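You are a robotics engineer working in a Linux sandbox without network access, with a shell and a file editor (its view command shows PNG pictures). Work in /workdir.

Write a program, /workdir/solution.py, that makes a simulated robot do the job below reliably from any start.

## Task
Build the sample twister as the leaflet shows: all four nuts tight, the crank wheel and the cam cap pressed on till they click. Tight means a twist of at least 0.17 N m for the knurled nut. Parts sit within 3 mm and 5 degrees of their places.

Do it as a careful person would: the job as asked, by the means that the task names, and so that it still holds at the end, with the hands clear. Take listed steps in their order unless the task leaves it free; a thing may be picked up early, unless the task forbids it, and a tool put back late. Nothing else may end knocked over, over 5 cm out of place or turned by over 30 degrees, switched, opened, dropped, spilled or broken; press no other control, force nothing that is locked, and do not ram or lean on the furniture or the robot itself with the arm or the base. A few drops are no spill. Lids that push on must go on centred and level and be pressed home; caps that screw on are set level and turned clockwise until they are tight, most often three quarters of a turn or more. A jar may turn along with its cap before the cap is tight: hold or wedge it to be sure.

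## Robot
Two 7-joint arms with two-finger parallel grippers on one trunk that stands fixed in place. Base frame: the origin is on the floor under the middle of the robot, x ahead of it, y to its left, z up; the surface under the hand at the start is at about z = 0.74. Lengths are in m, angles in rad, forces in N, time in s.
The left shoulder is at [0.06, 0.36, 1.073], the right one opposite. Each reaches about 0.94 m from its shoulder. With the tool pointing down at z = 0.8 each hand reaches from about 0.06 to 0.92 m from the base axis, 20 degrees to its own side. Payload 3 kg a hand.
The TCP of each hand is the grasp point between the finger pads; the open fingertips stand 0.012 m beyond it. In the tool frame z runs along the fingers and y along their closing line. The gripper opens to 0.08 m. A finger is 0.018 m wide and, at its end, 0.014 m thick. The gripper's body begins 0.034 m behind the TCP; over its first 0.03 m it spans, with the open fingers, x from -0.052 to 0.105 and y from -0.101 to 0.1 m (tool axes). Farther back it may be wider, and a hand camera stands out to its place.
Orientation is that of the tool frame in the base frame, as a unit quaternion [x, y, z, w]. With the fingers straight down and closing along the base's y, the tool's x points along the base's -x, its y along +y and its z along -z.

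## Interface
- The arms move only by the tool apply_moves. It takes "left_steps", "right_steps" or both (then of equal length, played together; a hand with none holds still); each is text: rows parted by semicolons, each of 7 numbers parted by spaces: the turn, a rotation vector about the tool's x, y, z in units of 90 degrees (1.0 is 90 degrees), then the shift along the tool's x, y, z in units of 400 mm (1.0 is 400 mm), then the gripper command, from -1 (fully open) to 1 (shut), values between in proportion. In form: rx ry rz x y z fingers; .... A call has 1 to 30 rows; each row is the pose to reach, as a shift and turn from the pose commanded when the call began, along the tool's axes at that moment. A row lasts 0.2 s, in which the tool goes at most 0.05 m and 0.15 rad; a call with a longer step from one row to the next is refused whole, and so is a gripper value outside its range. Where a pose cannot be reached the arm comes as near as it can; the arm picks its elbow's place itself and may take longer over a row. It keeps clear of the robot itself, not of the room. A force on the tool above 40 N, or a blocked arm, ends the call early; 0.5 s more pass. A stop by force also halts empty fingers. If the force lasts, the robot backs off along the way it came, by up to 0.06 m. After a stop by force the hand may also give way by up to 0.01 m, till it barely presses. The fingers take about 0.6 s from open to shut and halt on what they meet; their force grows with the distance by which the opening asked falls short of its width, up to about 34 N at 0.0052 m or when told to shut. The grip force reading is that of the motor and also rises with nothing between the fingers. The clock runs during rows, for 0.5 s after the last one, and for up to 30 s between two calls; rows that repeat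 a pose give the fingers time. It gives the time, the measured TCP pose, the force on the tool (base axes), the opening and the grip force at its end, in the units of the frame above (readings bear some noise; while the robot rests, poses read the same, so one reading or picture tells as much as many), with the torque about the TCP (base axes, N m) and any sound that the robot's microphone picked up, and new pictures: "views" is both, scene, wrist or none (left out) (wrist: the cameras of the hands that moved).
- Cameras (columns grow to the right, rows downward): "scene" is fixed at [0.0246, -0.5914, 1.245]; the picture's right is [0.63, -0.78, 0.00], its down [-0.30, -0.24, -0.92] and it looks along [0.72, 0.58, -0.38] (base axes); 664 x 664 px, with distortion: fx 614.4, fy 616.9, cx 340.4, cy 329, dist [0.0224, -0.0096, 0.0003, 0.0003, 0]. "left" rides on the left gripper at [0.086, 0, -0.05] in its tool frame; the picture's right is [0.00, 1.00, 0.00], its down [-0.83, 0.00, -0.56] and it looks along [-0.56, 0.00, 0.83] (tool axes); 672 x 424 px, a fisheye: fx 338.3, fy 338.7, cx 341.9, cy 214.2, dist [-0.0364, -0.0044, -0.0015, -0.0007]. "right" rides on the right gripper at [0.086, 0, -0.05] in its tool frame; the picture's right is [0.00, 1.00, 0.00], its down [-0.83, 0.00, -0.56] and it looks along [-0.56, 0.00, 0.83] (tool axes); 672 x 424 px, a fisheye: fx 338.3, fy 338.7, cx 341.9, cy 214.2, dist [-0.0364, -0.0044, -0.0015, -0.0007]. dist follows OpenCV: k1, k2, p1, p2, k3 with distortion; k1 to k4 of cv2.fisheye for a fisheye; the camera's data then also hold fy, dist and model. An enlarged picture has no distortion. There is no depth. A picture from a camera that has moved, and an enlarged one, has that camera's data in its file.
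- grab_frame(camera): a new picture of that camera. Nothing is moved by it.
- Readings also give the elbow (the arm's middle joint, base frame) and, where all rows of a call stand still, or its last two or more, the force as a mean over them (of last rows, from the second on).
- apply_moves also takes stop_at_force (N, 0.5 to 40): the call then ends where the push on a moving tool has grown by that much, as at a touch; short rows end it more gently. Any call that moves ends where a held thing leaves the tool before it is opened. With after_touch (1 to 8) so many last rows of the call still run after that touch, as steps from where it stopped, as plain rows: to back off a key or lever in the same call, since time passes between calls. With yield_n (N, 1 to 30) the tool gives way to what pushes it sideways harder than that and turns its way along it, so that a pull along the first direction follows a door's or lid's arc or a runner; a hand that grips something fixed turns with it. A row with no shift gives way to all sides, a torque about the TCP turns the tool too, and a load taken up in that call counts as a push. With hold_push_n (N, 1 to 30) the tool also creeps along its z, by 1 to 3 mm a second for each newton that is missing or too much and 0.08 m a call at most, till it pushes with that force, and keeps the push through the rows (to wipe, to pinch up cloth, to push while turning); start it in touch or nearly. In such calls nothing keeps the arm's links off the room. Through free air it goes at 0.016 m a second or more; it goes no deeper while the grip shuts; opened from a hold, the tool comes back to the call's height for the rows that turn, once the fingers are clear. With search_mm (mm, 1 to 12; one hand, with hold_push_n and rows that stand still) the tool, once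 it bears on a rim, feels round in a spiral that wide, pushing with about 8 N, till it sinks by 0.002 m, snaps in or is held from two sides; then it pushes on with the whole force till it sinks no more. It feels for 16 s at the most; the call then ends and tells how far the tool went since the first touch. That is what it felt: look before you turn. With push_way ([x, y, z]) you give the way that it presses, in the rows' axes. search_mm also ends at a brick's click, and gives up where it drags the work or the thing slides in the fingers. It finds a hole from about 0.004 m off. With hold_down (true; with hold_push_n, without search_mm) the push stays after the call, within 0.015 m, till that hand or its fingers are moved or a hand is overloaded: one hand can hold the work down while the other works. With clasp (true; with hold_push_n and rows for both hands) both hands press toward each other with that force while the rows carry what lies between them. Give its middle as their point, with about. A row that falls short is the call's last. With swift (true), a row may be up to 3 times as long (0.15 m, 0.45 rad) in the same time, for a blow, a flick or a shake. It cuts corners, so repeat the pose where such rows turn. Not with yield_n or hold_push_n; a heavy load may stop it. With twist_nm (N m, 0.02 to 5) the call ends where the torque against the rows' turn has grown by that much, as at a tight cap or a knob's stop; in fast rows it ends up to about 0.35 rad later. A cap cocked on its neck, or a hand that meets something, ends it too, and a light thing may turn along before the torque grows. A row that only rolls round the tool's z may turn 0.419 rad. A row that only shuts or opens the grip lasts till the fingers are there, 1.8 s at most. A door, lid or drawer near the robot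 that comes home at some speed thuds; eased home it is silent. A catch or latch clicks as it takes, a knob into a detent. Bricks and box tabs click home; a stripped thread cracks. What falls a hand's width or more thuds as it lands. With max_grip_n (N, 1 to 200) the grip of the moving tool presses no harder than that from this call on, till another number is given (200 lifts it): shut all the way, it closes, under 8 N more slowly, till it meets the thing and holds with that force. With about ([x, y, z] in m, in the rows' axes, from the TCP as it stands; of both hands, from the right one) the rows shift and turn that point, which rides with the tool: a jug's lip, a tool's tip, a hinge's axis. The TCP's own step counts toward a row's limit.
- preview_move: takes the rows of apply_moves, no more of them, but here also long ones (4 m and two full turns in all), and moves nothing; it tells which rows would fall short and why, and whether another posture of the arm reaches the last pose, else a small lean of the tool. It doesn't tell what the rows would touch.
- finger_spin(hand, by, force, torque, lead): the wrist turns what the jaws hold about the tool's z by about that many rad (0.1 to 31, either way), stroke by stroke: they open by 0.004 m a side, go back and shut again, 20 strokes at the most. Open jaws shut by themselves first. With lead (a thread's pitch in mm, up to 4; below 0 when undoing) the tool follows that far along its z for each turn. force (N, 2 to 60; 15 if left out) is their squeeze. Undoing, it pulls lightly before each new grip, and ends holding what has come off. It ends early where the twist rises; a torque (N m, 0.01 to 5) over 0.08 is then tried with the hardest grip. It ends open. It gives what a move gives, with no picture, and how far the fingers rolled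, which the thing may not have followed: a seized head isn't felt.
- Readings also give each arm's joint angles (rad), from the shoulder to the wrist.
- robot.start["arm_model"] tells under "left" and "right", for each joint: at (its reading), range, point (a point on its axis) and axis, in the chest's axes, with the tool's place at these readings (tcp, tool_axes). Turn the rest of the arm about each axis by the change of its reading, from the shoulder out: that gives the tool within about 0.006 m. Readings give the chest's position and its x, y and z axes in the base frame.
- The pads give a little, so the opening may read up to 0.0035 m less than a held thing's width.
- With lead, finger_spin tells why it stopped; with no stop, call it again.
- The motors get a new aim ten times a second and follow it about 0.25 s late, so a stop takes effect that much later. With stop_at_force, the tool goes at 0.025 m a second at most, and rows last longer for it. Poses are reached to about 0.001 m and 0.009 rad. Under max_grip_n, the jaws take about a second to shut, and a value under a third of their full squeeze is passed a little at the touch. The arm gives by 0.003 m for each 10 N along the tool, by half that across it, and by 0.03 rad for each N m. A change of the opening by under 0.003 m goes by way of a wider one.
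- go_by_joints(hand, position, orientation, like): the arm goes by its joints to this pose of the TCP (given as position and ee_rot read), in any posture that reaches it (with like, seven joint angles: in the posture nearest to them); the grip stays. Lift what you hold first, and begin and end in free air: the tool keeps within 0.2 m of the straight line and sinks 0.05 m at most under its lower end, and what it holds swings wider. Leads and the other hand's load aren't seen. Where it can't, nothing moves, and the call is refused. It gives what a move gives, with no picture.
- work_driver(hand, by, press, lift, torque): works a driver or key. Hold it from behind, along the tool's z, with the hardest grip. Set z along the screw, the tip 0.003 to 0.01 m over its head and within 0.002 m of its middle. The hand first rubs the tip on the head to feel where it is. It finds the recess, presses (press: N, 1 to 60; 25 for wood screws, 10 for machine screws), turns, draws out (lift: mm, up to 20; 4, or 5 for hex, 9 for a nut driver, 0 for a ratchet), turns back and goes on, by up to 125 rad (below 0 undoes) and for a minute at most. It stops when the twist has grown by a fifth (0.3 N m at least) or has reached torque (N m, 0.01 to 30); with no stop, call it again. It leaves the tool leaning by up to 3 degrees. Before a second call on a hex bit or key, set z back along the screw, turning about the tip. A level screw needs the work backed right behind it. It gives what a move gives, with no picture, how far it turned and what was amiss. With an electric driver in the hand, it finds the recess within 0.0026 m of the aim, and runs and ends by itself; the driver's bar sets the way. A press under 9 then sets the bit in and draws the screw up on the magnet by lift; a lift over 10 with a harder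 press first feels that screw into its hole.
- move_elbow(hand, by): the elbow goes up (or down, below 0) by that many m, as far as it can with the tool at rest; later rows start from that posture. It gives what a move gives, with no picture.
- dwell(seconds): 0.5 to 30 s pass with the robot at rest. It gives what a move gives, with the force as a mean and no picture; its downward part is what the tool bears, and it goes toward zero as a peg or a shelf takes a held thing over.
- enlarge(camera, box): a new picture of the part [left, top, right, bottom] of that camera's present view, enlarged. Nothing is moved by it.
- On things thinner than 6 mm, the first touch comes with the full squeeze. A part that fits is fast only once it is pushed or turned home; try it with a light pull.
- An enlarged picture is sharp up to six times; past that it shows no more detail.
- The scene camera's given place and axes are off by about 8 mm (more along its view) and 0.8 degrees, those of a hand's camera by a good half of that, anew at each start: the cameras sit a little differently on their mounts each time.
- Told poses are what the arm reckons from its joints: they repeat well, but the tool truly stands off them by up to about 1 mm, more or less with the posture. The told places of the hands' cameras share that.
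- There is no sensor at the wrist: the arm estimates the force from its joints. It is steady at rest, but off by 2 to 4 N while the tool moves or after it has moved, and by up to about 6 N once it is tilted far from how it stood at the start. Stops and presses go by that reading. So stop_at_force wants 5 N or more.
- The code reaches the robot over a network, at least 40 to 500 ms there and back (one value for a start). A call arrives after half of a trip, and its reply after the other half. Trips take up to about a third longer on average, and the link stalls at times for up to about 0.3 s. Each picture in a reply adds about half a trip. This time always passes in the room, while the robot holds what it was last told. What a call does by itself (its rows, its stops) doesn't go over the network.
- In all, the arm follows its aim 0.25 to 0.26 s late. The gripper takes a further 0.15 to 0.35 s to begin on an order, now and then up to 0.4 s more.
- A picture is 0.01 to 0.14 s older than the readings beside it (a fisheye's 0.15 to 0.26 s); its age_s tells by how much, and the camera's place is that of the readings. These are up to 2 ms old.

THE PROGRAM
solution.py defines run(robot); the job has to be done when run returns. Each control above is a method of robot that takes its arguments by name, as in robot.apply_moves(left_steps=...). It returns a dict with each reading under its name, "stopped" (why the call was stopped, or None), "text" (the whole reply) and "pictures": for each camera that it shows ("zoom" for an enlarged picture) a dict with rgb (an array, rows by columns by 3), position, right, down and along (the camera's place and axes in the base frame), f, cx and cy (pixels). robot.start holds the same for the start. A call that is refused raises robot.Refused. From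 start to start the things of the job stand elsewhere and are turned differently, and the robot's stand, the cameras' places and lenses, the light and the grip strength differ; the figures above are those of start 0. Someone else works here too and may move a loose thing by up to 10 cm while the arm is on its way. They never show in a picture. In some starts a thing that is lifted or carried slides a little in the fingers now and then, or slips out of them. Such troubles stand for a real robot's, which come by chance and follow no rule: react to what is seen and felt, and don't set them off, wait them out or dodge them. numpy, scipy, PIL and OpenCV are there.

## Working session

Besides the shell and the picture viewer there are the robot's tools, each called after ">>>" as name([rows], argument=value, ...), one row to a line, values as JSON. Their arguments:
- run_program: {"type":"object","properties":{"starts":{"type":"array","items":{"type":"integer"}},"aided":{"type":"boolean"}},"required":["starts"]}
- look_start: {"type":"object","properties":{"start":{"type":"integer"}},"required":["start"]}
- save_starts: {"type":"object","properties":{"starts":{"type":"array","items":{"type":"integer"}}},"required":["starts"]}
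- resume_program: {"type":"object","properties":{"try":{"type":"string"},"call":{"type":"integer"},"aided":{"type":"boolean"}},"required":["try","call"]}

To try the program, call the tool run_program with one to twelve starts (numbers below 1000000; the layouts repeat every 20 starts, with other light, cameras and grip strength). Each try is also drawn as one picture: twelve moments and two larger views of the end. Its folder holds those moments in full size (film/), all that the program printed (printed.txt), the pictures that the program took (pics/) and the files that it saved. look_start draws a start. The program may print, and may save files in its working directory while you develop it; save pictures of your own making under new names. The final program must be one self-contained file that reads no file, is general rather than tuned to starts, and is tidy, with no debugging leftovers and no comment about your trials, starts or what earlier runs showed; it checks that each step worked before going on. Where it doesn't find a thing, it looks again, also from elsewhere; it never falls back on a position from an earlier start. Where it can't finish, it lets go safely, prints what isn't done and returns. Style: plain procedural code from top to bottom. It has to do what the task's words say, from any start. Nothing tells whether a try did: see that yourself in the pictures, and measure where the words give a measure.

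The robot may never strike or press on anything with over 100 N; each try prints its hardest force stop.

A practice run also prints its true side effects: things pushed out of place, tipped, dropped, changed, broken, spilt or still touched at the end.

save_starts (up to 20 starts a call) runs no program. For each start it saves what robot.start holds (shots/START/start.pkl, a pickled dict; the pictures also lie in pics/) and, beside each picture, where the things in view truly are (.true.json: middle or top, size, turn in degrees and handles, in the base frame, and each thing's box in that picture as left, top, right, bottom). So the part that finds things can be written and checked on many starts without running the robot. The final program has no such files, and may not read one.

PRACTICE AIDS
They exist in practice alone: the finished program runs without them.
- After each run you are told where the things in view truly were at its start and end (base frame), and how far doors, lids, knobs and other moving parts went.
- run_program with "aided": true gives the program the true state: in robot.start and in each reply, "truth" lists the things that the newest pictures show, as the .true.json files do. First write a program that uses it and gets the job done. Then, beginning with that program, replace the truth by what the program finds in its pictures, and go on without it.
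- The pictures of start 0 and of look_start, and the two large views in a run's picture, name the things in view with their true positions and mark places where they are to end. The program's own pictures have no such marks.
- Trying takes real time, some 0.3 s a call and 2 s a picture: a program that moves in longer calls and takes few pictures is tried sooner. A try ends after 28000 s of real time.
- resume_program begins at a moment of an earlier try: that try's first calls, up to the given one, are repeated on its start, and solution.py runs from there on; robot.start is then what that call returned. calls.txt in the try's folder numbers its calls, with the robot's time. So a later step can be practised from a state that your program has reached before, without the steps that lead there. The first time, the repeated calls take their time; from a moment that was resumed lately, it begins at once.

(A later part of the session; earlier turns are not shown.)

```bash
cd /workdir; ls; ls dev src; wc -l src/*; cat dev/build.sh; cat dev/lab2.py; cat dev/plain.py; cat dev/common.py; cat dev/hooks.py
```

```text
__pycache__
dev
pics
runs
shots
solution.py
src
start0
dev:
bedhist.py
build.sh
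common.py
dims.json
dims.py
ev.sh
exp.py
final_024.py
fit2.py
fit3.py
fit4.py
geo.py
hooks.py
lab.py
lab2.py
left.py
lg.sh
lib0.py
marg.py
off.py
plain.py
sheet.py
slid.py
slid2.py
t.py
t10.py
t11.py
t12.py
t13.py
t14.py
t2.py
t3.py
t4.py
t4b.py
t4c.py
t5.py
t6.py
t7.py
t8.py
t9.py
v.py

src:
a_base.py
b_motion.py
c_vision.py
d_find.py
e_bed.py
f_lost.py
g_grip.py
h_mount.py
i_build.py
  336 src/a_base.py
   88 src/b_motion.py
  350 src/c_vision.py
  232 src/d_find.py
  111 src/e_bed.py
  215 src/f_lost.py
  336 src/g_grip.py
  251 src/h_mount.py
   67 src/i_build.py
 1986 total
#!/bin/bash
# build.sh [devfile]: without a dev file, the final program
cd /workdir
if [ -n "$1" ]; then cat src/*.py dev/hooks.py dev/common.py "$1" > solution.py; else cat src/*.py | grep -v "^ *log(" > solution.py; fi
python3 -m py_compile solution.py && wc -l solution.py
def tighten(hand, part): return True
SEATING['nut'] = (8, 0, (0, 0, 22))
STEPS = [(h, k, b, (p[0], p[1], 88) if k == 'nut' else p) for h, k, b, p in STEPS]
RNG = np.random.default_rng(int(time.time() * 1000) % 100000)
_sight = sight
def sight(hand, part, base, seat):
    if part['kind'] in ('slide', 'wheel', 'jaw', 'cover') and not part.get('spoilt'):
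        part['spoilt'] = True; log('DROP bed estimate')
        put_bed(pose((RNG.normal() * 6, RNG.normal() * 6, 0)) @ state['bed']['pose'] @ pose(turn=rot('z', RNG.normal() * 2)))
    _sight(hand, part, base, seat)
_slip_on = slip_on
def slip_on(hand, part, base, seat):
    if part['kind'] == 'spring' and not part.get('dropped'):
        part['dropped'] = True; sight(hand, part, base, seat)
        T = base['pose'] @ seat @ inv(part['held'])
        move(hand, raised(T, 62)); move(hand, raised(T, RNG.uniform(8, 30)), step=5); log('DROP spring')
        set_fingers(hand, opening(hand) + 8); move(hand, tool(hand), rest=4); state['gripped'][hand] = 10
        raise Lost
    _slip_on(hand, part, base, seat)
    if part['kind'] == 'lever' and not part.get('turned'):
        part['turned'] = True; a = RNG.choice([-1, 1]) * RNG.uniform(6, 30); log('DROP lever turned', a)
        move(hand, tool(hand) @ pose(turn=rot('z', a)), turn=3)
_confirm = confirm
def confirm(hand, kind, base, place):
    lever = thing_of('lever'); grip, twin = choose_grip(hand, lever, lever['pose']); keep = lever['pose']
    pick_up(hand, lever, grip); a = RNG.choice([-1, 1]) * RNG.uniform(6, 30); log('DROP lever turned', a)
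    move(hand, tool(hand) @ pose(turn=rot('z', a)), turn=3); let_go(hand, lever, 44)
    _confirm(hand, kind, base, place)
_run = run
def run(robot):
    t0 = time.time()
    try:
        _run(Spy(robot))
    except Exception:
        log(traceback.format_exc())
        print(traceback.format_exc()[-200:])
    print(round(time.time() - t0), 's', resource.getrusage(resource.RUSAGE_SELF).ru_maxrss // 1024, 'MB')
    dump()


import pickle, time, traceback, sys, resource
np.set_printoptions(precision=2, suppress=True, linewidth=200)
SHOTS = []
LOG = open('log.txt', 'w')
def log(*a):
    print(f"[{state.get('calls', 0)} t={state['readings']['t']:.0f}]", *a, file=LOG, flush=True)
_take = take_picture
def take_picture(hand, centre=None, radius=None):
    for i in range(len(SHOTS)):
        if 'rgb' in SHOTS[i] and sys.getrefcount(SHOTS[i]) <= 2: del SHOTS[i]['rgb']; SHOTS[i]['cache'] = {}
    p = _take(hand, centre, radius); cv2.imwrite(f'shot{len(SHOTS)}.png', p['rgb'][..., ::-1], [cv2.IMWRITE_PNG_COMPRESSION, 1]); SHOTS.append(p); state['calls'] = state.get('calls', 0) + 1
    p['things'] = [dict(t) for t in state['things']]; p['mount'] = state['mount'][hand].copy()
    log('picture', len(SHOTS) - 1, hand); return p
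_command = command
def command(control, **arguments):
    r = _command(control, **arguments); state['calls'] = state.get('calls', 0) + 1
    h = arguments.get('hand') or ('left' if 'left_steps' in arguments else 'right')
    T = tool(h); R = state['readings']
    extra = {k: v for k, v in arguments.items() if 'steps' not in k and k != 'hand'}
    known = ('stopped', 'text', 't', 'pictures', 'truth', 'right_mean force')
    more = {k: v for k, v in r.items() if k not in known and not k.startswith(('left_', 'right_', 'chest', 'left joints', 'right joints', 'stops so', 'stopped in'))}
    log('   ', control if control != 'apply_moves' else '', h[0], T[:3, 3], f"yaw={hand_yaw(T):.1f} F={R[h+'_force']} M={R[h+'_ft_torque']} w={opening(h):.1f} gf={R[h+'_grip_force']}", extra or '', more or '', (r['stopped'] or '').replace('stopped in ','').replace('the force on the tool ','')[:70])
    return r
def truth():
    out = {}
    for cam in ('scene', 'left', 'right'):
        r = state['robot'].grab_frame(camera=cam)
        for t in r.get('truth') or []:
            out[(t['name'], tuple(t['centre']))] = t
    return list(out.values())
def strip(p): return {k: ({} if k == 'cache' else v) for k, v in p.items() if k != 'rgb'}
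def dump(name='shots.pkl', **more):
    pickle.dump(dict(shots=[strip(p) for p in SHOTS], mount=state['mount'], white=state['white'], boards=state['boards'], things=state['things'], **more), open(name, 'wb'))
def brief(t):
    T = t['pose']; return f"{t['kind']}({T[0,3]:.1f},{T[1,3]:.1f},{T[2,3]:.1f},{yaw_of(T):.1f}|{t.get('support',0):.2f})"
def save(name):
    keep = {k: v for k, v in state.items() if k not in ('robot', 'readings', 'overviews')}
    keep['readings'] = {k: v for k, v in state['readings'].items() if k not in ('pictures', 'truth')}
    pickle.dump(keep, open(f'state_{name}.pkl', 'wb')); print(name, state['calls'], end='; ')
def restore(robot, path):
    state.update(pickle.load(open('/workdir/runs/' + path, 'rb')), robot=robot)
    state.setdefault('readings', dict(robot.start))
_fit = fit
def fit(things, pictures, *a, **k):
    _fit(things, pictures, *a, **k)
    if len(pictures) == 1 and len(things) > 1: pictures[0]['after'] = [dict(t) for t in things] + [dict(t) for t in (a[0] if a else ())]

class Spy:
    """logs every truth entry that is new"""
    def __init__(self, robot): self._r = robot; self.start = robot.start; self.Refused = robot.Refused; self.seen = set(); self.quiet = True; self.note(robot.start)
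    def note(self, r):
        new = []
        for t in r.get('truth') or []:
            key = (t['name'], tuple(round(c * 1000) for c in t['centre']), t['yaw'], t['tilt'])
            if not any(k[0] == key[0] and norm(np.subtract(k[1], key[1])) < 2.5 and abs(wrap(k[2] - key[2])) < 3 and abs(k[3] - key[3]) < 2 for k in self.seen):
                self.seen.add(key); new.append(f"{t['name'].split()[-1]}{key[1]} y{t['yaw']:.0f} t{t['tilt']}")
        if new and 'readings' in state: log('TRUTH', '; '.join(new))
    def __getattr__(self, name):
        def call(**k):
            r = getattr(self._r, name)(**k)
            if r.get('pictures'): self.note(r)
            return r
        return call
```

```bash
cd /workdir; cat src/a_base.py src/b_motion.py
```

```text
"""Builds the sample twister. Lengths are in mm, angles in degrees, poses are 4 x 4 matrices."""
import time
from contextlib import suppress
from functools import cache
from itertools import groupby, islice, product

import cv2
import numpy as np
from numpy.linalg import inv, norm
from scipy.linalg import block_diag
from scipy.ndimage import gaussian_filter
from scipy.spatial import KDTree
from scipy.spatial.transform import Rotation

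HANDS = ("left", "right")
OTHER = {"left": "right", "right": "left"}
SIDE = {"left": 1, "right": -1}
TABLE = 740.0            # height of the bench top
BOARD = 9.0              # thickness of the boards that the parts lie on
FINGERTIP = 12.0         # the fingertips stand this far beyond the TCP
X, Y, Z = np.eye(3)

state = {}               # the robot, its last readings and all that has been seen of the bench


class Lost(Exception):
    """A part is not where it was thought to be, in the fingers or on the bench."""


class Stuck(Exception):
    """The job cannot be taken further."""


# ---------------------------------------------------------------- geometry

def pose(place=(0, 0, 0), turn=None):
    T = np.eye(4)
    T[:3, 3] = place
    if turn is not None:
        T[:3, :3] = turn
    return T


def rot(axis, angle):
    return Rotation.from_euler(axis, angle, degrees=True).as_matrix()


def from_vector(v):
    return pose(v[:3], Rotation.from_rotvec(v[3:], degrees=True).as_matrix())


def to_vector(T):
    return np.r_[T[:3, 3], Rotation.from_matrix(T[:3, :3]).as_rotvec(degrees=True)]


def carry_points(T, points):
    return np.asarray(points, float) @ T[:3, :3].T + T[:3, 3]


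def raised(T, height):
    return pose((0, 0, height)) @ T


def wrap(angle):
    return (angle + 180) % 360 - 180


def yaw_of(T):
    return np.degrees(np.arctan2(T[1, 0] - T[0, 1], T[0, 0] + T[1, 1]))


def hand_pose(place, yaw=0, lean=0):
    """Fingers down. At yaw 0 they close along y with the camera at -x; lean points them to +x."""
    return pose(place, rot("z", yaw) @ rot("y", -lean) @ np.diag([-1.0, 1, -1]))


def hand_yaw(T):
    return np.degrees(np.arctan2(-T[0, 1], T[1, 1]))


# ---------------------------------------------------------------- shapes of the parts
# A shape is a list of (form, a, b, radius). Boxes, whose edges are rounded by the radius, and rods
# are solid and show all their edges. A slab is a box that shows only its outline, a core is a box
# without edges, a tube is a rod that shows only its flanks, and lines and rims are edges alone.

BOXES, RODS = ("box", "slab", "core"), ("rod", "tube")
COIL_PITCH = 4.6


def piece(form, a, b, radius=0.0):
    return [(form, np.array(a, float), np.array(b, float), radius)]


def box(x0, x1, y0, y1, z0, z1, form="box", rounding=0.5):
    return piece(form, (x0, y0, z0), (x1, y1, z1), rounding)


def post(x, y, z0, z1, radius, form="rod"):
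    return piece(form, (x, y, z0), (x, y, z1), radius)


def axle(x0, x1, radius, z=0, form="rod"):
    return piece(form, (x0, 0, z), (x1, 0, z), radius)


def rim(x, y, z, radius, axis=Z):
    return piece("rim", (x, y, z), axis, radius)


def lines(*points):
    return [p for a, b in zip(points, points[1:]) for p in piece("line", a, b)]


def bearing_half(height, notch_z, notch_way):
    """A bar with two stud holes and a half-round seat in its top (-1) or bottom (1)."""
    arc = [(13.4 * np.cos(a), notch_z + notch_way * 13.4 * np.sin(a)) for a in np.linspace(0, np.pi, 11)]
    flat_z = height - notch_z
    profile = [(42, notch_z)] + arc + [(-42, notch_z), (-42, flat_z), (42, flat_z), (42, notch_z)]
    shape = box(-10, 10, -42, 42, *sorted((flat_z, notch_z + notch_way * 13.3)), "core")
    for s in (-1, 1):
        shape += box(-10, 10, *sorted((13.3 * s, 42 * s)), 0, height, "core")
        shape += lines(*[(10 * s, y, z) for y, z in profile])
        shape += rim(0, 30 * s, height, 3.4) + rim(0, 30 * s, 0, 3.4)
        for y, z in ((42, 0), (42, height), (13.3, notch_z)):
            shape += lines((-10, y * s, z), (10, y * s, z))
    return shape


def coil(way):
    """The outer edge of the spring's last turn at one of its ends."""
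    return lines(*[(way * (17.2 - COIL_PITCH * a / np.pi / 2), -way * 9.3 * np.sin(a), -9.3 * np.cos(a))
                   for a in np.linspace(0, 2 * np.pi, 15)])


HOOK = [(-65, 0, 0), (-80, 0, 0), (-85, 4.6, 0), (-90, 1, 0), (-87.5, -5, 0)]
STUDS = [(x, y) for x in (60, 125) for y in (30, -30)]
STUD_TOP = 96.0
DECK = 16.0              # top of the bed's plate
PIN = -18.2              # y of the pin on the slide

SHAPES = {
    "bed": box(-145.4, 145.4, -52.3, 52.3, 2.1, DECK, "slab", 4.2)
    + box(-138, -129.8, -48.5, 26.5, DECK, 27.1, rounding=1.3)
    + box(-130, -52.5, -48.5, -40.5, DECK, 27.1, rounding=1.3)
    + box(-130, -52.5, 18.1, 26.5, DECK, 27.1, rounding=1.3)
    + box(-17.4, -5.2, -14.7, 14.7, DECK, 40, rounding=1.3)
    + box(-53.5, -17.4, -14.7, -10.5, DECK, 23.7, rounding=1.3)
    + box(-53.5, -17.4, 10.5, 14.7, DECK, 23.7, rounding=1.3)
    + [p for x, y in STUDS for p in post(x, y, DECK, 95, 3, "tube") + rim(x, y, STUD_TOP, 2)],
    "block": bearing_half(44, 44, -1),
    "cover": bearing_half(22, 0, 1),
    "shaft": axle(-64.9, 62.3, 7) + axle(62.3, 75.7, 4) + rim(76.9, 0, 0, 2.8, X)
    + [p for a, b in zip(HOOK, HOOK[1:]) for p in piece("tube", a, b, 1.25)]
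    + [p for s in (-1, 1) for p in axle(*sorted((24.5 * s, 40.7 * s)), 13) + rim(41.8 * s, 0, 0, 12, X)
       + axle(*sorted((19.1 * s, 20.8 * s)), 15.45) + rim(17.9 * s, 0, 0, 14.2, X)],
    "nut": post(0, 0, 5.5, 14.85, 12.35) + post(0, 0, 0, 5.5, 7)
    + rim(0, 0, 0, 4) + rim(0, 0, 15.6, 11.5) + rim(0, 0, 15.6, 4.05) + rim(0, 0, 14.85, 3.2),
    "wheel": axle(0, 12.5, 29.05) + axle(12.5, 17.3, 7.1) + axle(12.5, 43.5, 4.9, z=-20)
    + rim(0, 0, 0, 4, X),
    "slide": box(-37.5, 37.5, -29, 29, 0, 36, rounding=1.4) + box(-30, 36.6, 11.9, 29, 35.5, 51.8)
    + box(-30.3, 30.3, -6.6, -3.3, 35.5, 38.6, rounding=0.2)
    + box(-30.4, -25.8, -1.7, 11.9, 35.5, 40.6, rounding=0.2) + box(25.8, 30.4, -1.7, 11.9, 35.5, 40.6, rounding=0.2)
    + post(0, PIN, 35.5, 39.1, 9) + post(0, PIN, 39.1, 64, 4) + rim(0, PIN, 65.3, 2.8),
    "spring": axle(-12.6, 12.6, 9.6, form="tube") + coil(-1) + coil(1),
    "jaw": box(-25, 25, -6.6, 6.6, 0, 15.8, rounding=1.3),
    "lever": post(0, 0, 0, 13.4, 15) + rim(0, 0, 13.4, 4.3) + rim(0, 0, 0, 4.3)
    + piece("tube", (0, -15, 7), (0, -26, 7), 4.5) + piece("rod", (0, -26.1, 7), (0, -66.4, 7), 7),
    "cap": post(0, 0, 0, 13.5, 8.95) + post(0, 0, 13.5, 15.5, 6.8, "tube") + rim(0, 0, 15.6, 7) + rim(0, 0, 0, 4.5),
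}

# The colour of each part, points inside it that show that colour, and the turn about its own z
# after which it looks the same (0 for any turn).
LOOKS = {
    "bed": ("blue", [(x, y, 14) for x in (-100, -30, 15) for y in (-25, 38)]
            + [(x, -47, 14) for x in (-30, 15, 60, 95, 135)] + [(95, 25, 14), (140, 38, 14)], 360),
    "block": ("grey", [(x, y, 43) for x in (-5, 5) for y in (-38, -20, 20, 38)], 180),
    "cover": ("grey", [(x, y, 21) for x in (-5, 5) for y in (-38, -15, 15, 38)], 180),
    "shaft": ("grey", [(x, 0, 2) for x in (-56, -33, -8, 0, 8, 33, 54)]
              + [(x, y, 0) for x in (66, 70, 74) for y in (-2.2, 2.2)], 360),
    "nut": ("brass", [(6, 0, 11), (-6, 0, 11), (0, 6, 11), (0, -6, 11)], 0),
    "wheel": ("red", [(6, y, z) for y in (-16, 0, 16) for z in (0, 16)], 360),
    "slide": ("blue", [(x, y, 25) for x in (-30, -18, 18, 30) for y in (-24, -16)], 360),
    "spring": ("dark", [(x, y, 0) for x in (-10, 0, 10) for y in (-4, 4)], 180),
    "jaw": ("brass", [(x, 0, 9) for x in (-20, -10, 0, 10, 20)], 180),
    "lever": ("grey", [(9, 0, 12), (-9, 0, 12), (0, 9, 12), (0, -33, 8), (0, -46, 8), (0, -59, 8)], 360),
    "cap": ("dark", [(4, 0, 9), (-4, 0, 9), (0, 4, 9), (0, -4, 9)], 0),
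}
ROUND = {"shaft": 0, "wheel": 0, "spring": 0, "nut": 2, "cap": 2}      # round about this one of their axes
AXIS_HEIGHT = {"shaft": 15.5, "wheel": 29.1, "spring": 9.6}    # these have their origin on their axis

# Log(red / green) and log(blue / green) of the materials, in a picture that is balanced for white.
TINTS = {"green": (-0.15, -0.135), "wood": (0.15, -0.32), "brass": (0.24, -0.8), "red": (0.65, -0.1),
         "blue": (-0.22, 0.18), "grey": (0.03, -0.05)}


def finger_shape(opening):
    shape = []
    for s in (-1, 1):
        for half, thickness, z0, z1 in ((9, 15, -6, FINGERTIP), (10, 21, -14, -5), (11, 28, -40, -13)):
            shape += box(-half, half, *sorted((s * opening / 2, s * (opening / 2 + thickness))), z0, z1, "core")
    return shape


def hand_shape(opening):
    """What the camera sees of its own hand, in the tool frame."""
    return finger_shape(opening) + box(-22, 22, -102, 102, -65, -34, "core")


def gripper_shape(opening):
    """The hand, the box on its back, the camera and the wrist, in the tool frame."""
    return (hand_shape(opening) + box(-32, 32, -104, 104, -110, -64, "core")
            + box(-52, -21, -17, 17, -110, -40, "core") + box(66, 106, -19, 19, -110, -33, "core")
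            + box(-60, 60, -60, 60, -260, -110, "core"))


def solids(shape):
    return [solid for solid in shape if solid[0] in BOXES + RODS]


def corners(shape, grow=0.0):
    """The corners of the boxes of a shape and points round the ends of its rods."""
    points = []
    for form, a, b, radius in solids(shape):
        if form in BOXES:
            points.append(np.stack(np.meshgrid(*np.c_[a - grow, b + grow]), -1).reshape(8, 3))
        else:
            axis = (b - a) / norm(b - a)
            points += [end + (radius + grow) * circle(axis, 16) for end in (a - grow * axis, b + grow * axis)]
    return np.vstack(points)


def circle(axis, count):
    """Unit vectors evenly spread round an axis."""
    u = np.cross(axis, Z if abs(axis[2]) < 0.9 else X)
    u /= norm(u)
    angle = np.linspace(0, 2 * np.pi, count, endpoint=False)[:, None]
    return np.cos(angle) * u + np.sin(angle) * np.cross(axis, u)


@cache
def middle_of(kind):
    points = corners(SHAPES[kind])
    return (points.min(0) + points.max(0)) / 2


@cache
def radius_of(kind):
    """The radius of the ball round a part's middle that holds all of it."""
    return norm(corners(SHAPES[kind]) - middle_of(kind), axis=1).max()


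@cache
def twins(kind):
    """The turns of a part that make no difference to the twister."""
    turns = [pose(turn=rot("z", yaw)) for yaw in range(0, 360, LOOKS[kind][2] or 15)]
    if kind in AXIS_HEIGHT:
        turns = [turn @ pose(turn=rot("x", roll)) for turn in turns for roll in range(0, 360, 15)]
    if kind in ("jaw", "lever"):
        flip = pose(middle_of(kind), rot("y", 180)) @ pose(-middle_of(kind))
        turns += [turn @ flip for turn in turns]
    return turns


def outline(shape, eye, spacing):
    """Points on the edges of a shape as seen from eye, and the edges' directions there."""
    points, ways = [], []

    def add_line(a, b):
        length = norm(b - a)
        count = max(1, int(length / spacing))
        share = 0.5 + ((np.arange(count) + 0.5) / count - 0.5) * max(0.5, 1 - 1.5 / length)
        points.append(a + share[:, None] * (b - a))
        ways.append(np.tile((b - a) / length, (count, 1)))

    def add_circle(centre, axis, radius):
        spokes = circle(axis, max(12, int(6.3 * radius / spacing)))
        points.append(centre + radius * spokes)
        ways.append(np.cross(axis, spokes))

    for form, a, b, radius in shape:
        if form == "line":
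            add_line(a, b)
        elif form == "rim":
            add_circle(a, b, radius)
        elif form in ("box", "slab"):
            for j, k in ((1, 2), (2, 0), (0, 1)):
                for signs in ((-1, -1), (-1, 1), (1, -1), (1, 1)):
                    inner = ((a + b) / 2)[[j, k]] + signs * ((b - a)[[j, k]] / 2 - radius)
                    facing = signs * (eye[[j, k]] - inner)
                    if facing.max() > 0 and (form == "box" or facing.min() < 0):
                        out = abs(facing[::-1]) if facing.min() < 0 else np.ones(2)
                        start, end = a.copy(), b.copy()
                        start[[j, k]] = end[[j, k]] = inner + radius * (signs * out) / norm(out)
                        add_line(start, end)
        elif form in RODS:
            axis = (b - a) / norm(b - a)
            out = eye - a - axis * ((eye - a) @ axis)
            if norm(out) > radius:
                cos = radius / norm(out)
                out = out / norm(out)
                for s in (-1, 1):
                    flank = radius * (cos * out + s * np.sqrt(1 - cos ** 2) * np.cross(axis, out))
                    add_line(a + flank, b + flank)
            if form == "rod":
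                add_circle(a, axis, radius)
                add_circle(b, axis, radius)
    return np.vstack(points), np.vstack(ways)


def hidden(shape, points, eye, skin=0.25):
    """Which points the solids of a shape hide from eye; skin shrinks the solids."""
    rays = eye - points
    lengths = norm(rays, axis=1)
    rays = rays / lengths[:, None] + 1e-9
    covered = np.zeros(len(points), bool)
    for form, a, b, radius in shape:
        if form in BOXES:
            shrink = skin + 0.3 * radius * (form != "core")
            t0, t1 = (a + shrink - points) / rays, (b - shrink - points) / rays
            enter, leave = np.minimum(t0, t1).max(1), np.maximum(t0, t1).min(1)
        elif form in RODS:
            height = norm(b - a)
            axis = (b - a) / height
            along, speed = (points - a) @ axis, rays @ axis
            p, w = points - a - along[:, None] * axis, rays - speed[:, None] * axis
            ww, pw = (w * w).sum(1) + 1e-12, (p * w).sum(1)
            root = np.sqrt(np.maximum(pw ** 2 - ww * ((p * p).sum(1) - (radius - skin) ** 2), 0))
            t0, t1 = (skin - along) / speed, (height - skin - along) / speed
            enter = np.maximum((-pw - root) / ww, np.minimum(t0, t1))
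            leave = np.minimum((-pw + root) / ww, np.maximum(t0, t1))
        else:
            continue
        covered |= (leave > np.maximum(enter, 0)) & (enter < lengths)
    return covered


# ---------------------------------------------------------------- moving the arms

def command(control, **arguments):
    """Calls one of the robot's controls and keeps the readings that it returns."""
    reply = getattr(state["robot"], control)(**arguments)
    state["readings"].update(reply)
    state["heard"] += reply.get("heard") or ""
    return reply


def tool(hand):
    readings = state["readings"]
    return pose(np.array(readings[hand + "_position"]) * 1000,
                Rotation.from_quat(readings[hand + "_ee_rot"]).as_matrix())


def opening(hand):
    return state["readings"][hand + "_grip_width"] * 1000


def path_rows(start, goals, step, turn):
    rows = []
    for goal in goals:
        change = to_vector(inv(start) @ goal)
        count = int(np.ceil(max(norm(change[:3]) / step, norm(change[3:]) / turn) - 1e-6))
        rows += [start @ from_vector(change * (i + 1) / count) for i in range(count)]
        start = goal
    return rows or [start]


def rows_text(hand, start, rows):
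    texts, turn = [], np.zeros(3)
    for row in rows:
        shift, short = np.split(to_vector(inv(start) @ row), 2)
        turn = min(short, short * (1 - 360 / (norm(short) + 1e-9)), key=lambda way: norm(way - turn))
        texts.append(" ".join(f"{v:.6f}" for v in (*turn / 90, *shift / 400, 1 - state["fingers"][hand] / 40)))
    return "; ".join(texts)


def move(hand, *goals, step=45.0, turn=8.0, rest=0, **options):
    """Leads the TCP through the goals, step mm and turn degrees a row. Tells why it stopped early."""
    start = tool(hand)
    rows = path_rows(start, goals, step, turn)
    rows += rows[-1:] * rest
    for first in range(0, len(rows), 30):
        batch = rows[first:first + 30]
        reply = command("apply_moves", **{hand + "_steps": rows_text(hand, start, batch)}, **options)
        if opening(hand) < state["gripped"][hand] - 5 or "left the tool" in (reply["stopped"] or ""):
            if state["gripped"][hand]:
                raise Lost
        if reply["stopped"]:
            return reply["stopped"]
        start = batch[-1]
    return None


def ease_off(hand, aim):
    """Takes the strain off an arm that has been held back from its aim."""
    move(hand, tool(hand) @ inv(aim) @ tool(hand))


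def set_fingers(hand, width, **options):
    """Opens the fingers to a width, or shuts them with 0, and returns the width that they reach."""
    state["fingers"][hand], state["gripped"][hand] = min(width, 80), 0
    move(hand, tool(hand), **options)
    return opening(hand)


def can_follow(hand, goals):
    """Whether the arm would reach all of the goals, one after the other."""
    try:
        reply = state["robot"].preview_move(**{hand + "_steps": rows_text(hand, tool(hand), goals)})
    except state["robot"].Refused:
        return False
    return "every row is in reach" in reply["text"]


def shoulder(hand):
    return np.array([60, 360 * SIDE[hand], 1073])


def within_reach(hand, T):
    to_wrist = carry_points(T, (0, 0, -210)) - shoulder(hand)
    along = to_wrist @ T[:3, 2]
    across = norm(to_wrist - along * T[:3, 2])
    return np.hypot(along, across - 88) < 715
```

```bash
cd /workdir; cat src/c_vision.py
```

```text
# ---------------------------------------------------------------- pictures

CAMERA = pose((86, 0, -50), np.c_[Y, (-0.8275, 0, -0.5615), (-0.5615, 0, 0.8275)])   # in the tool frame


def project(lens, points):
    """Pixels of points that are given in the camera's frame."""
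    if lens.get("model") == "fisheye":
        off_axis = np.hypot(points[..., 0], points[..., 1]) + 1e-9
        angle = np.arctan2(off_axis, points[..., 2])
        scale = angle * np.polyval([*lens["dist"][::-1], 1], angle ** 2) / off_axis
    else:
        scale = 1 / np.maximum(points[..., 2], 1e-3)
    return np.stack([lens["cx"] + lens["f"] * scale * points[..., 0],
                     lens["cy"] + lens.get("fy", lens["f"]) * scale * points[..., 1]], -1)


def take_picture(hand, centre=None, radius=None):
    """The whole view of a hand's camera, or an enlargement of the ball round centre."""
    if centre is None:
        picture = state["robot"].grab_frame(camera=hand)["pictures"][hand]
    else:
        lens = state["lens"][hand]
        point = carry_points(inv(tool(hand) @ CAMERA @ state["mount"][hand]), centre)
        size = np.array(lens["rgb"].shape[1::-1])
        half = np.clip(lens["f"] * radius / norm(point), 56, size[1] / 2)
        middle = np.clip(project(lens, point), half, size - half)
        corners = [int(v) for v in (*(middle - half), *(middle + half))]
        picture = state["robot"].enlarge(camera=hand, box=corners)["pictures"]["zoom"]
    axes = Rotation.from_matrix(np.c_[picture["right"], picture["down"], picture["along"]]).as_matrix()
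    return dict(picture, hand=hand, told=pose(np.array(picture["position"]) * 1000, axes),
                tool=tool(hand), opening=opening(hand), shift=np.zeros(3), cache={})


def camera_pose(picture):
    return pose(picture["shift"]) @ picture["told"] @ state["mount"][picture["hand"]]


def pixels_of(picture, points):
    return project(picture, carry_points(inv(camera_pose(picture)), points))


def sample(image, pixels):
    """Image values at pixels of shape (rows, columns, 2); zero outside of the image."""
    return cv2.remap(image, pixels.astype(np.float32), None, cv2.INTER_LINEAR)


def tints(picture):
    logs = np.log(cv2.GaussianBlur(picture["rgb"].astype(np.float32), (0, 0), 1.2) + 6)
    return np.dstack([logs[..., 0] - logs[..., 1], logs[..., 2] - logs[..., 1], logs[..., 1]])


def shadow(picture, shape, T, grow):
    """The pixels that the solids of a shape cover."""
    covered = np.zeros(picture["rgb"].shape[:2], np.uint8)
    for solid in solids(shape):
        pixels = np.clip(pixels_of(picture, carry_points(T, corners([solid], grow))), -2e4, 2e4)
        cv2.fillConvexPoly(covered, cv2.convexHull(pixels.astype(np.int32)), 1)
    return covered > 0


def colour_mask(picture, colour, others=()):
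    """Where a picture shows a colour, apart from the hand and from things that are known."""
    if "colours" not in picture["cache"]:
        red, blue, light = cv2.split(tints(picture) - state["white"][picture["hand"]])
        nearest = np.argmin([np.hypot(red - r, blue - b) for r, b in TINTS.values()], 0)
        masks = {name: nearest == i for i, name in enumerate(TINTS)}
        masks["dark"] = (masks["grey"] | (light < -0.9)) & (light < -0.25)
        free = ~shadow(picture, hand_shape(picture["opening"]), picture["tool"], 1)
        free[[0, -1]] = free[:, [0, -1]] = False
        picture["cache"]["colours"] = {name: mask & free for name, mask in masks.items()}
    mask = picture["cache"]["colours"][colour].astype(np.float32)
    for other in others:
        body_is_background = LOOKS[other["kind"]][0] == "blue" and colour != "blue"
        mask[shadow(picture, SHAPES[other["kind"]][body_is_background:], other["pose"], 1.2)] = 0
    return mask


def disc(radius):
    return cv2.getStructuringElement(cv2.MORPH_ELLIPSE, (2 * max(1, round(radius)) + 1,) * 2)


def coil_gap(kind, scale):
    """Half the width, in pixels, of the gaps that are filled to make the spring look solid."""
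    return round(2.2 * scale) if kind == "spring" else 0


def gradients(picture, blur, gap):
    """Slopes of the three colours along x and y, scaled so that 100 just stands out of the grain."""
    if (blur, gap) not in picture["cache"]:
        if gap:
            balanced = (tints(picture) - state["white"][picture["hand"]])[..., :2]
            unlike = np.maximum(norm(balanced - TINTS["grey"], axis=2), 0.05).astype(np.float32)
            image = np.dstack([100 * cv2.morphologyEx(unlike, cv2.MORPH_OPEN, disc(gap))] * 3)
        else:
            image = np.sqrt(picture["rgb"].astype(np.float32) + 4) * 16
        image = cv2.GaussianBlur(image, (0, 0), blur)
        gx, gy = (cv2.Sobel(image, cv2.CV_32F, *order) * blur / 8 for order in ((1, 0), (0, 1)))
        grain = max(1.2, 2.5 * np.median(np.sqrt((gx ** 2 + gy ** 2).sum(2))))
        picture["cache"][blur, gap] = [np.clip(100 * g / grain, -3e4, 3e4).astype(np.int16) for g in (gx, gy)]
    return picture["cache"][blur, gap]


# ---------------------------------------------------------------- fitting shapes to edges
# A thing is a dict with its kind, its pose, and its slack: how far a fit may shift and turn it
# along the axes of the base frame or, while it is held, of the tool. It is astray while its pose
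# is only a hint at where to look for it.

ON_BENCH = np.array([6, 6, 0.2, 0.1, 0.1, 6])
FREE = np.array([4, 4, 4, 4, 4, 4.0])


def new_thing(kind, T, slack=ON_BENCH):
    return {"kind": kind, "pose": T, "slack": slack, "fitted": False, "astray": False}


def visible_edges(thing, picture, others, spacing):
    """Edge points of a thing that the picture can show, with the edges' directions."""
    eye = camera_pose(picture)[:3, 3]
    own_eye = carry_points(inv(thing["pose"]), eye)
    points, ways = outline(SHAPES[thing["kind"]], own_eye, spacing)
    pixels = pixels_of(picture, carry_points(thing["pose"], points))
    inside = ((pixels > 6) & (pixels < np.array(picture["rgb"].shape[1::-1]) - 7)).all(1)
    points, ways = points[inside], ways[inside]
    shown = ~hidden(SHAPES[thing["kind"]], points, own_eye)
    screens = [(SHAPES[o["kind"]], o["pose"], -0.3) for o in others if o is not thing]
    for shape, T, skin in screens + [(hand_shape(picture["opening"]), picture["tool"], -1.0)]:
        shown &= ~hidden(shape, carry_points(inv(T) @ thing["pose"], points), carry_points(inv(T), eye), skin)
    return points[shown], ways[shown]


def match_edges(thing, picture, others, reach):
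    """Looks across each edge point, reach mm to either side, for the three clearest edges."""
    to_camera = inv(camera_pose(picture)) @ thing["pose"]
    points, ways = visible_edges(thing, picture, others, 1.5 if reach < 2 else 2.5)
    if len(points) < 5:
        return None
    seen = carry_points(to_camera, points)
    normals = np.cross(seen, ways @ to_camera[:3, :3].T)
    normals /= norm(normals, axis=1)[:, None] + 1e-9
    pixels = project(picture, seen)
    per_mm = (project(picture, seen + 0.1 * normals) - pixels) / 0.1
    scale = np.median(norm(per_mm, axis=1))
    reach = max(reach, 2.5 / scale)
    offsets = np.linspace(-reach, reach, 2 * int(np.clip(reach * scale, 5, 20)) + 1)
    across = (per_mm / (norm(per_mm, axis=1)[:, None] + 1e-9))[:, None, :]
    spots = pixels[:, None] + offsets[:, None] * per_mm[:, None]
    gap = coil_gap(thing["kind"], scale)
    blur = max(1.2 if reach * scale < 16 else 2.5, 0.3 * gap)
    gx, gy = (sample(g, spots) / 100 for g in gradients(picture, blur, gap))
    slope = norm(gx * across[..., :1] + gy * across[..., 1:], axis=2)
    slant = norm(gy * across[..., :1] - gx * across[..., 1:], axis=2)
    before, here, after = slope[:, :-2], slope[:, 1:-1], slope[:, 2:]
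    clear = (here >= after) & (here > before) & (here > 1) & (here > 1.7 * slant[:, 1:-1])
    between = 0.5 * (before - after) / np.minimum(before - 2 * here + after, -1e-6)
    found = offsets[1:-1] + np.clip(between, -0.5, 0.5) * (offsets[1] - offsets[0])
    strength = np.where(clear, np.sqrt(here), 0)
    best = np.argsort(-strength * np.exp(-(found / reach) ** 2), 1)[:, :3]
    own_normals = normals @ to_camera[:3, :3]
    return {"found": np.take_along_axis(found, best, 1), "strength": np.take_along_axis(strength, best, 1),
            "reach": reach, "scale": scale, "thing": thing, "picture": picture,
            "by_thing": np.c_[own_normals, np.radians(np.cross(points, own_normals))],
            "by_mount": -np.c_[normals, np.radians(np.cross(seen, normals))],
            "by_shift": -normals @ camera_pose(picture)[:3, :3].T}


def edge_hits(match):
    """Which of the edge points have an edge of the picture right on them."""
    return ((abs(match["found"]) < max(0.55, 1.2 / match["scale"])) & (match["strength"] > 0)).any(1)


def edge_support(matches):
    """The share of a thing's edges that lie where they should, in the least supported direction."""
    if not matches:
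        return 0.0
    hits = np.concatenate([edge_hits(match) for match in matches])
    if "held" in matches[0]["thing"]:
        return float(hits.sum() / (len(hits) + 2))
    weights = np.vstack([m["by_thing"][:, :2] for m in matches]) ** 2
    return float(min((hits @ weights / (weights.sum(0) + 2)).min(), hits.mean()))


def fit(things, pictures, others=(), reaches=(4, 2.5, 1.2, 0.7), wobble=0.0, calibrate=False):
    """Moves the things till their edges meet those in the pictures, and notes each one's support.

    Each picture may have been taken wobble mm from its told place. With calibrate the camera's
    seat on the hand is fitted too."""
    hand = pictures[0]["hand"]
    everything = list(things) + list(others)
    guesses = [inv(thing["pose"]) for thing in things]
    slack = np.concatenate([t["slack"] for t in things]
                           + [[wobble] * 3 * len(pictures), np.array([6, 6, 10, 0.6, 0.6, 0.6]) * calibrate])
    axes = block_diag(*[t.get("held", t["pose"])[:3, :3] for t in things for _ in range(2)],
                      np.eye(3 * len(pictures) + 6))
    stiffness = axes.T @ np.diag(1 / (slack + 1e-4) ** 2) @ axes
    for reach in reaches:
        rows, matches = [], []
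        for i, thing in enumerate(things):
            for j, picture in enumerate(pictures):
                match = match_edges(thing, picture, everything, reach)
                if match:
                    row = np.zeros((len(match["found"]), len(slack)))
                    row[:, 6 * i:6 * i + 6] = match["by_thing"]
                    row[:, 6 * len(things) + 3 * j:][:, :3] = match["by_shift"]
                    row[:, -6:] = match["by_mount"]
                    rows.append(row)
                    matches.append(match)
        if not matches:
            break
        J = np.vstack(rows)
        found, strength = (np.vstack([m[key] for m in matches]) for key in ("found", "strength"))
        spread = np.concatenate([np.full((len(m["found"]), 1), m["reach"]) for m in matches])
        moved = np.concatenate([to_vector(g @ t["pose"]) for g, t in zip(guesses, things)]
                               + [p["shift"] for p in pictures] + [to_vector(state["mount"][hand])])
        moved[-6:] *= calibrate
        change = np.zeros(len(slack))
        for share in (1, 0.7, 0.5, 0.4, 0.3, 0.3, 0.25, 0.25):
            near = 1 / (1 + ((found - (J @ change)[:, None]) / (share * spread)) ** 2) ** 2
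            weights = 4 * near * near * strength / ((near * strength).sum(1, keepdims=True) + 1e-9)
            change = np.linalg.solve((J.T * weights.sum(1)) @ J + stiffness,
                                     J.T @ (weights * found).sum(1) - stiffness @ moved)
        for i, thing in enumerate(things):
            thing["pose"] = thing["pose"] @ from_vector(change[6 * i:6 * i + 6])
        for j, picture in enumerate(pictures):
            picture["shift"] = picture["shift"] + change[6 * len(things) + 3 * j:][:3]
        if calibrate:
            state["mount"][hand] = state["mount"][hand] @ from_vector(change[-6:])
    for thing in things:
        matches = [match_edges(thing, picture, everything, 1.2) for picture in pictures]
        thing["support"] = edge_support([m for m in matches if m])


def colour_support(thing, picture, others=()):
    """The share of a thing's probe points that show its colour and that no other thing covers."""
    colour, probes, _ = LOOKS[thing["kind"]]
    probes, eye = carry_points(thing["pose"], probes), camera_pose(picture)[:3, 3]
    shown = sample(colour_mask(picture, colour), pixels_of(picture, probes)[None])[0]
    for other in others:
        to_other = inv(other["pose"])
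        shown *= ~hidden(SHAPES[other["kind"]], carry_points(to_other, probes), carry_points(to_other, eye), -1)
    return float(shown.mean())


# ---------------------------------------------------------------- finding parts in a picture

def edge_maps(picture, kind, scale, reach=1.2):
    """For eight directions: how clear an edge across it is within reach mm of each pixel, up to 255."""
    name = "edges", kind == "spring", reach
    if name not in picture["cache"]:
        gap = coil_gap(kind, scale)
        gx, gy = (g / np.float32(100) for g in gradients(picture, max(1.2, 0.3 * gap), gap))
        total = np.sqrt((gx ** 2 + gy ** 2).sum(2)) + 1e-6
        maps = []
        for angle in np.arange(8) * np.pi / 8:
            slope = norm(gx * np.float32(np.cos(angle)) + gy * np.float32(np.sin(angle)), axis=2)
            clear = (85 * np.clip(slope - 0.7, 0, 3) * (slope / total) ** 8).astype(np.uint8)
            maps.append(cv2.GaussianBlur(cv2.dilate(clear, disc(reach * scale)), (0, 0), 0.45 * reach * scale))
        picture["cache"][name] = np.array(maps)
    return picture["cache"][name]


def edge_direction(run):
    return np.round(np.arctan2(run[..., 0], -run[..., 1]) / (np.pi / 8)).astype(int) % 8


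def cells_of(picture, pixels):
    """The rows and columns of a picture that are nearest to the pixels."""
    cells = np.clip(np.round(pixels), 0, np.array(picture["rgb"].shape[1::-1]) - 1).astype(int)
    return cells[..., 1], cells[..., 0]


def edge_scores(kind, T, shifts, picture):
    """How well the edges of a part at pose T fit the picture after each of the shifts."""
    to_camera = inv(camera_pose(picture))
    centre = pose(shifts.mean(0)) @ T
    eye = carry_points(inv(centre), camera_pose(picture)[:3, 3])
    points, ways = outline(SHAPES[kind], eye, 10 if kind == "bed" else 4)
    shown = ~hidden(SHAPES[kind], points, eye)
    points, ways = points[shown], ways[shown]
    seen = carry_points(to_camera @ centre, points)
    run = project(picture, carry_points(to_camera @ centre, points + ways)) - project(picture, seen)
    maps = edge_maps(picture, kind, picture["f"] / norm(eye))
    pixels = project(picture, seen + ((shifts - shifts.mean(0)) @ to_camera[:3, :3].T)[:, None])
    return maps[(edge_direction(run), *cells_of(picture, pixels))].mean(1) / 255


def upright(kind):
    return pose((0, 0, AXIS_HEIGHT.get(kind, 0)))


def guess_poses(kind, picture, centre, radius, count):
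    """The likeliest poses of a part that stands upright on the bench."""
    colour, probes, period = LOOKS[kind]
    lie = upright(kind)
    mask = colour_mask(picture, colour)
    steps = np.arange(-radius, radius + 1, 2.5)
    grid = np.stack(np.meshgrid(centre[0] + steps, centre[1] + steps), -1).reshape(-1, 2)
    grid = np.c_[grid, bench_height(grid)]
    probes = carry_points(lie, probes)
    span = norm(probes[:, :2], axis=1).max()
    guesses = []
    for yaw in np.arange(0, max(period, 1), min(12, 190 / span)):
        turned = pose(turn=rot("z", yaw))
        spots, misses = grid, np.zeros(len(grid))
        for probe in carry_points(turned, probes):
            misses += 1 - mask[cells_of(picture, pixels_of(picture, spots + probe))]
            keep = misses <= 0.3 * len(probes)
            spots, misses = spots[keep], misses[keep]
        tiles = (spots[:, :2] // 70) @ (1, 1000)
        for tile in np.unique(tiles):
            shifts = spots[tiles == tile]
            scores = edge_scores(kind, turned @ lie, shifts, picture) - 0.3 * misses[tiles == tile] / len(probes)
            for _ in range(3):
                best = scores.argmax()
                guesses.append((scores[best], pose(shifts[best]) @ turned @ lie))
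                scores[norm(shifts - shifts[best], axis=1) < 12] = -1
    chosen = []
    for score, T in sorted(guesses, key=lambda guess: -guess[0]):
        if score > 0.15 and len(chosen) < count and not any(same_place(kind, T, c, 10, 25) for c in chosen):
            chosen.append(T)
    return chosen


def pose_error(kind, T, goal):
    """How far and by what angle a part is off a goal, apart from turns that do not change it."""
    change = inv(goal) @ T
    if kind in ROUND:
        cos = change[ROUND[kind], ROUND[kind]]
        cos = abs(cos) if kind == "spring" else cos
    else:
        change = max((change @ twin for twin in twins(kind)), key=np.trace)
        cos = np.trace(change) / 2 - 1
    return norm(change[:3, 3]), np.degrees(np.arccos(np.clip(cos, -1, 1)))


def same_place(kind, T, goal, distance, angle):
    off, turned = pose_error(kind, T, goal)
    return off < distance and turned < angle


def bench_height(points):
    """Height of the table or board under each point."""
    points = np.atleast_2d(points)[:, :2]
    heights = np.full(len(points), TABLE)
    for board in state["boards"]:
        local = carry_points(inv(board["pose"]), np.c_[points, np.zeros(len(points))])
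        heights[(abs(local[:, :2]) < board["half"]).all(1)] = TABLE + BOARD
    return heights
```

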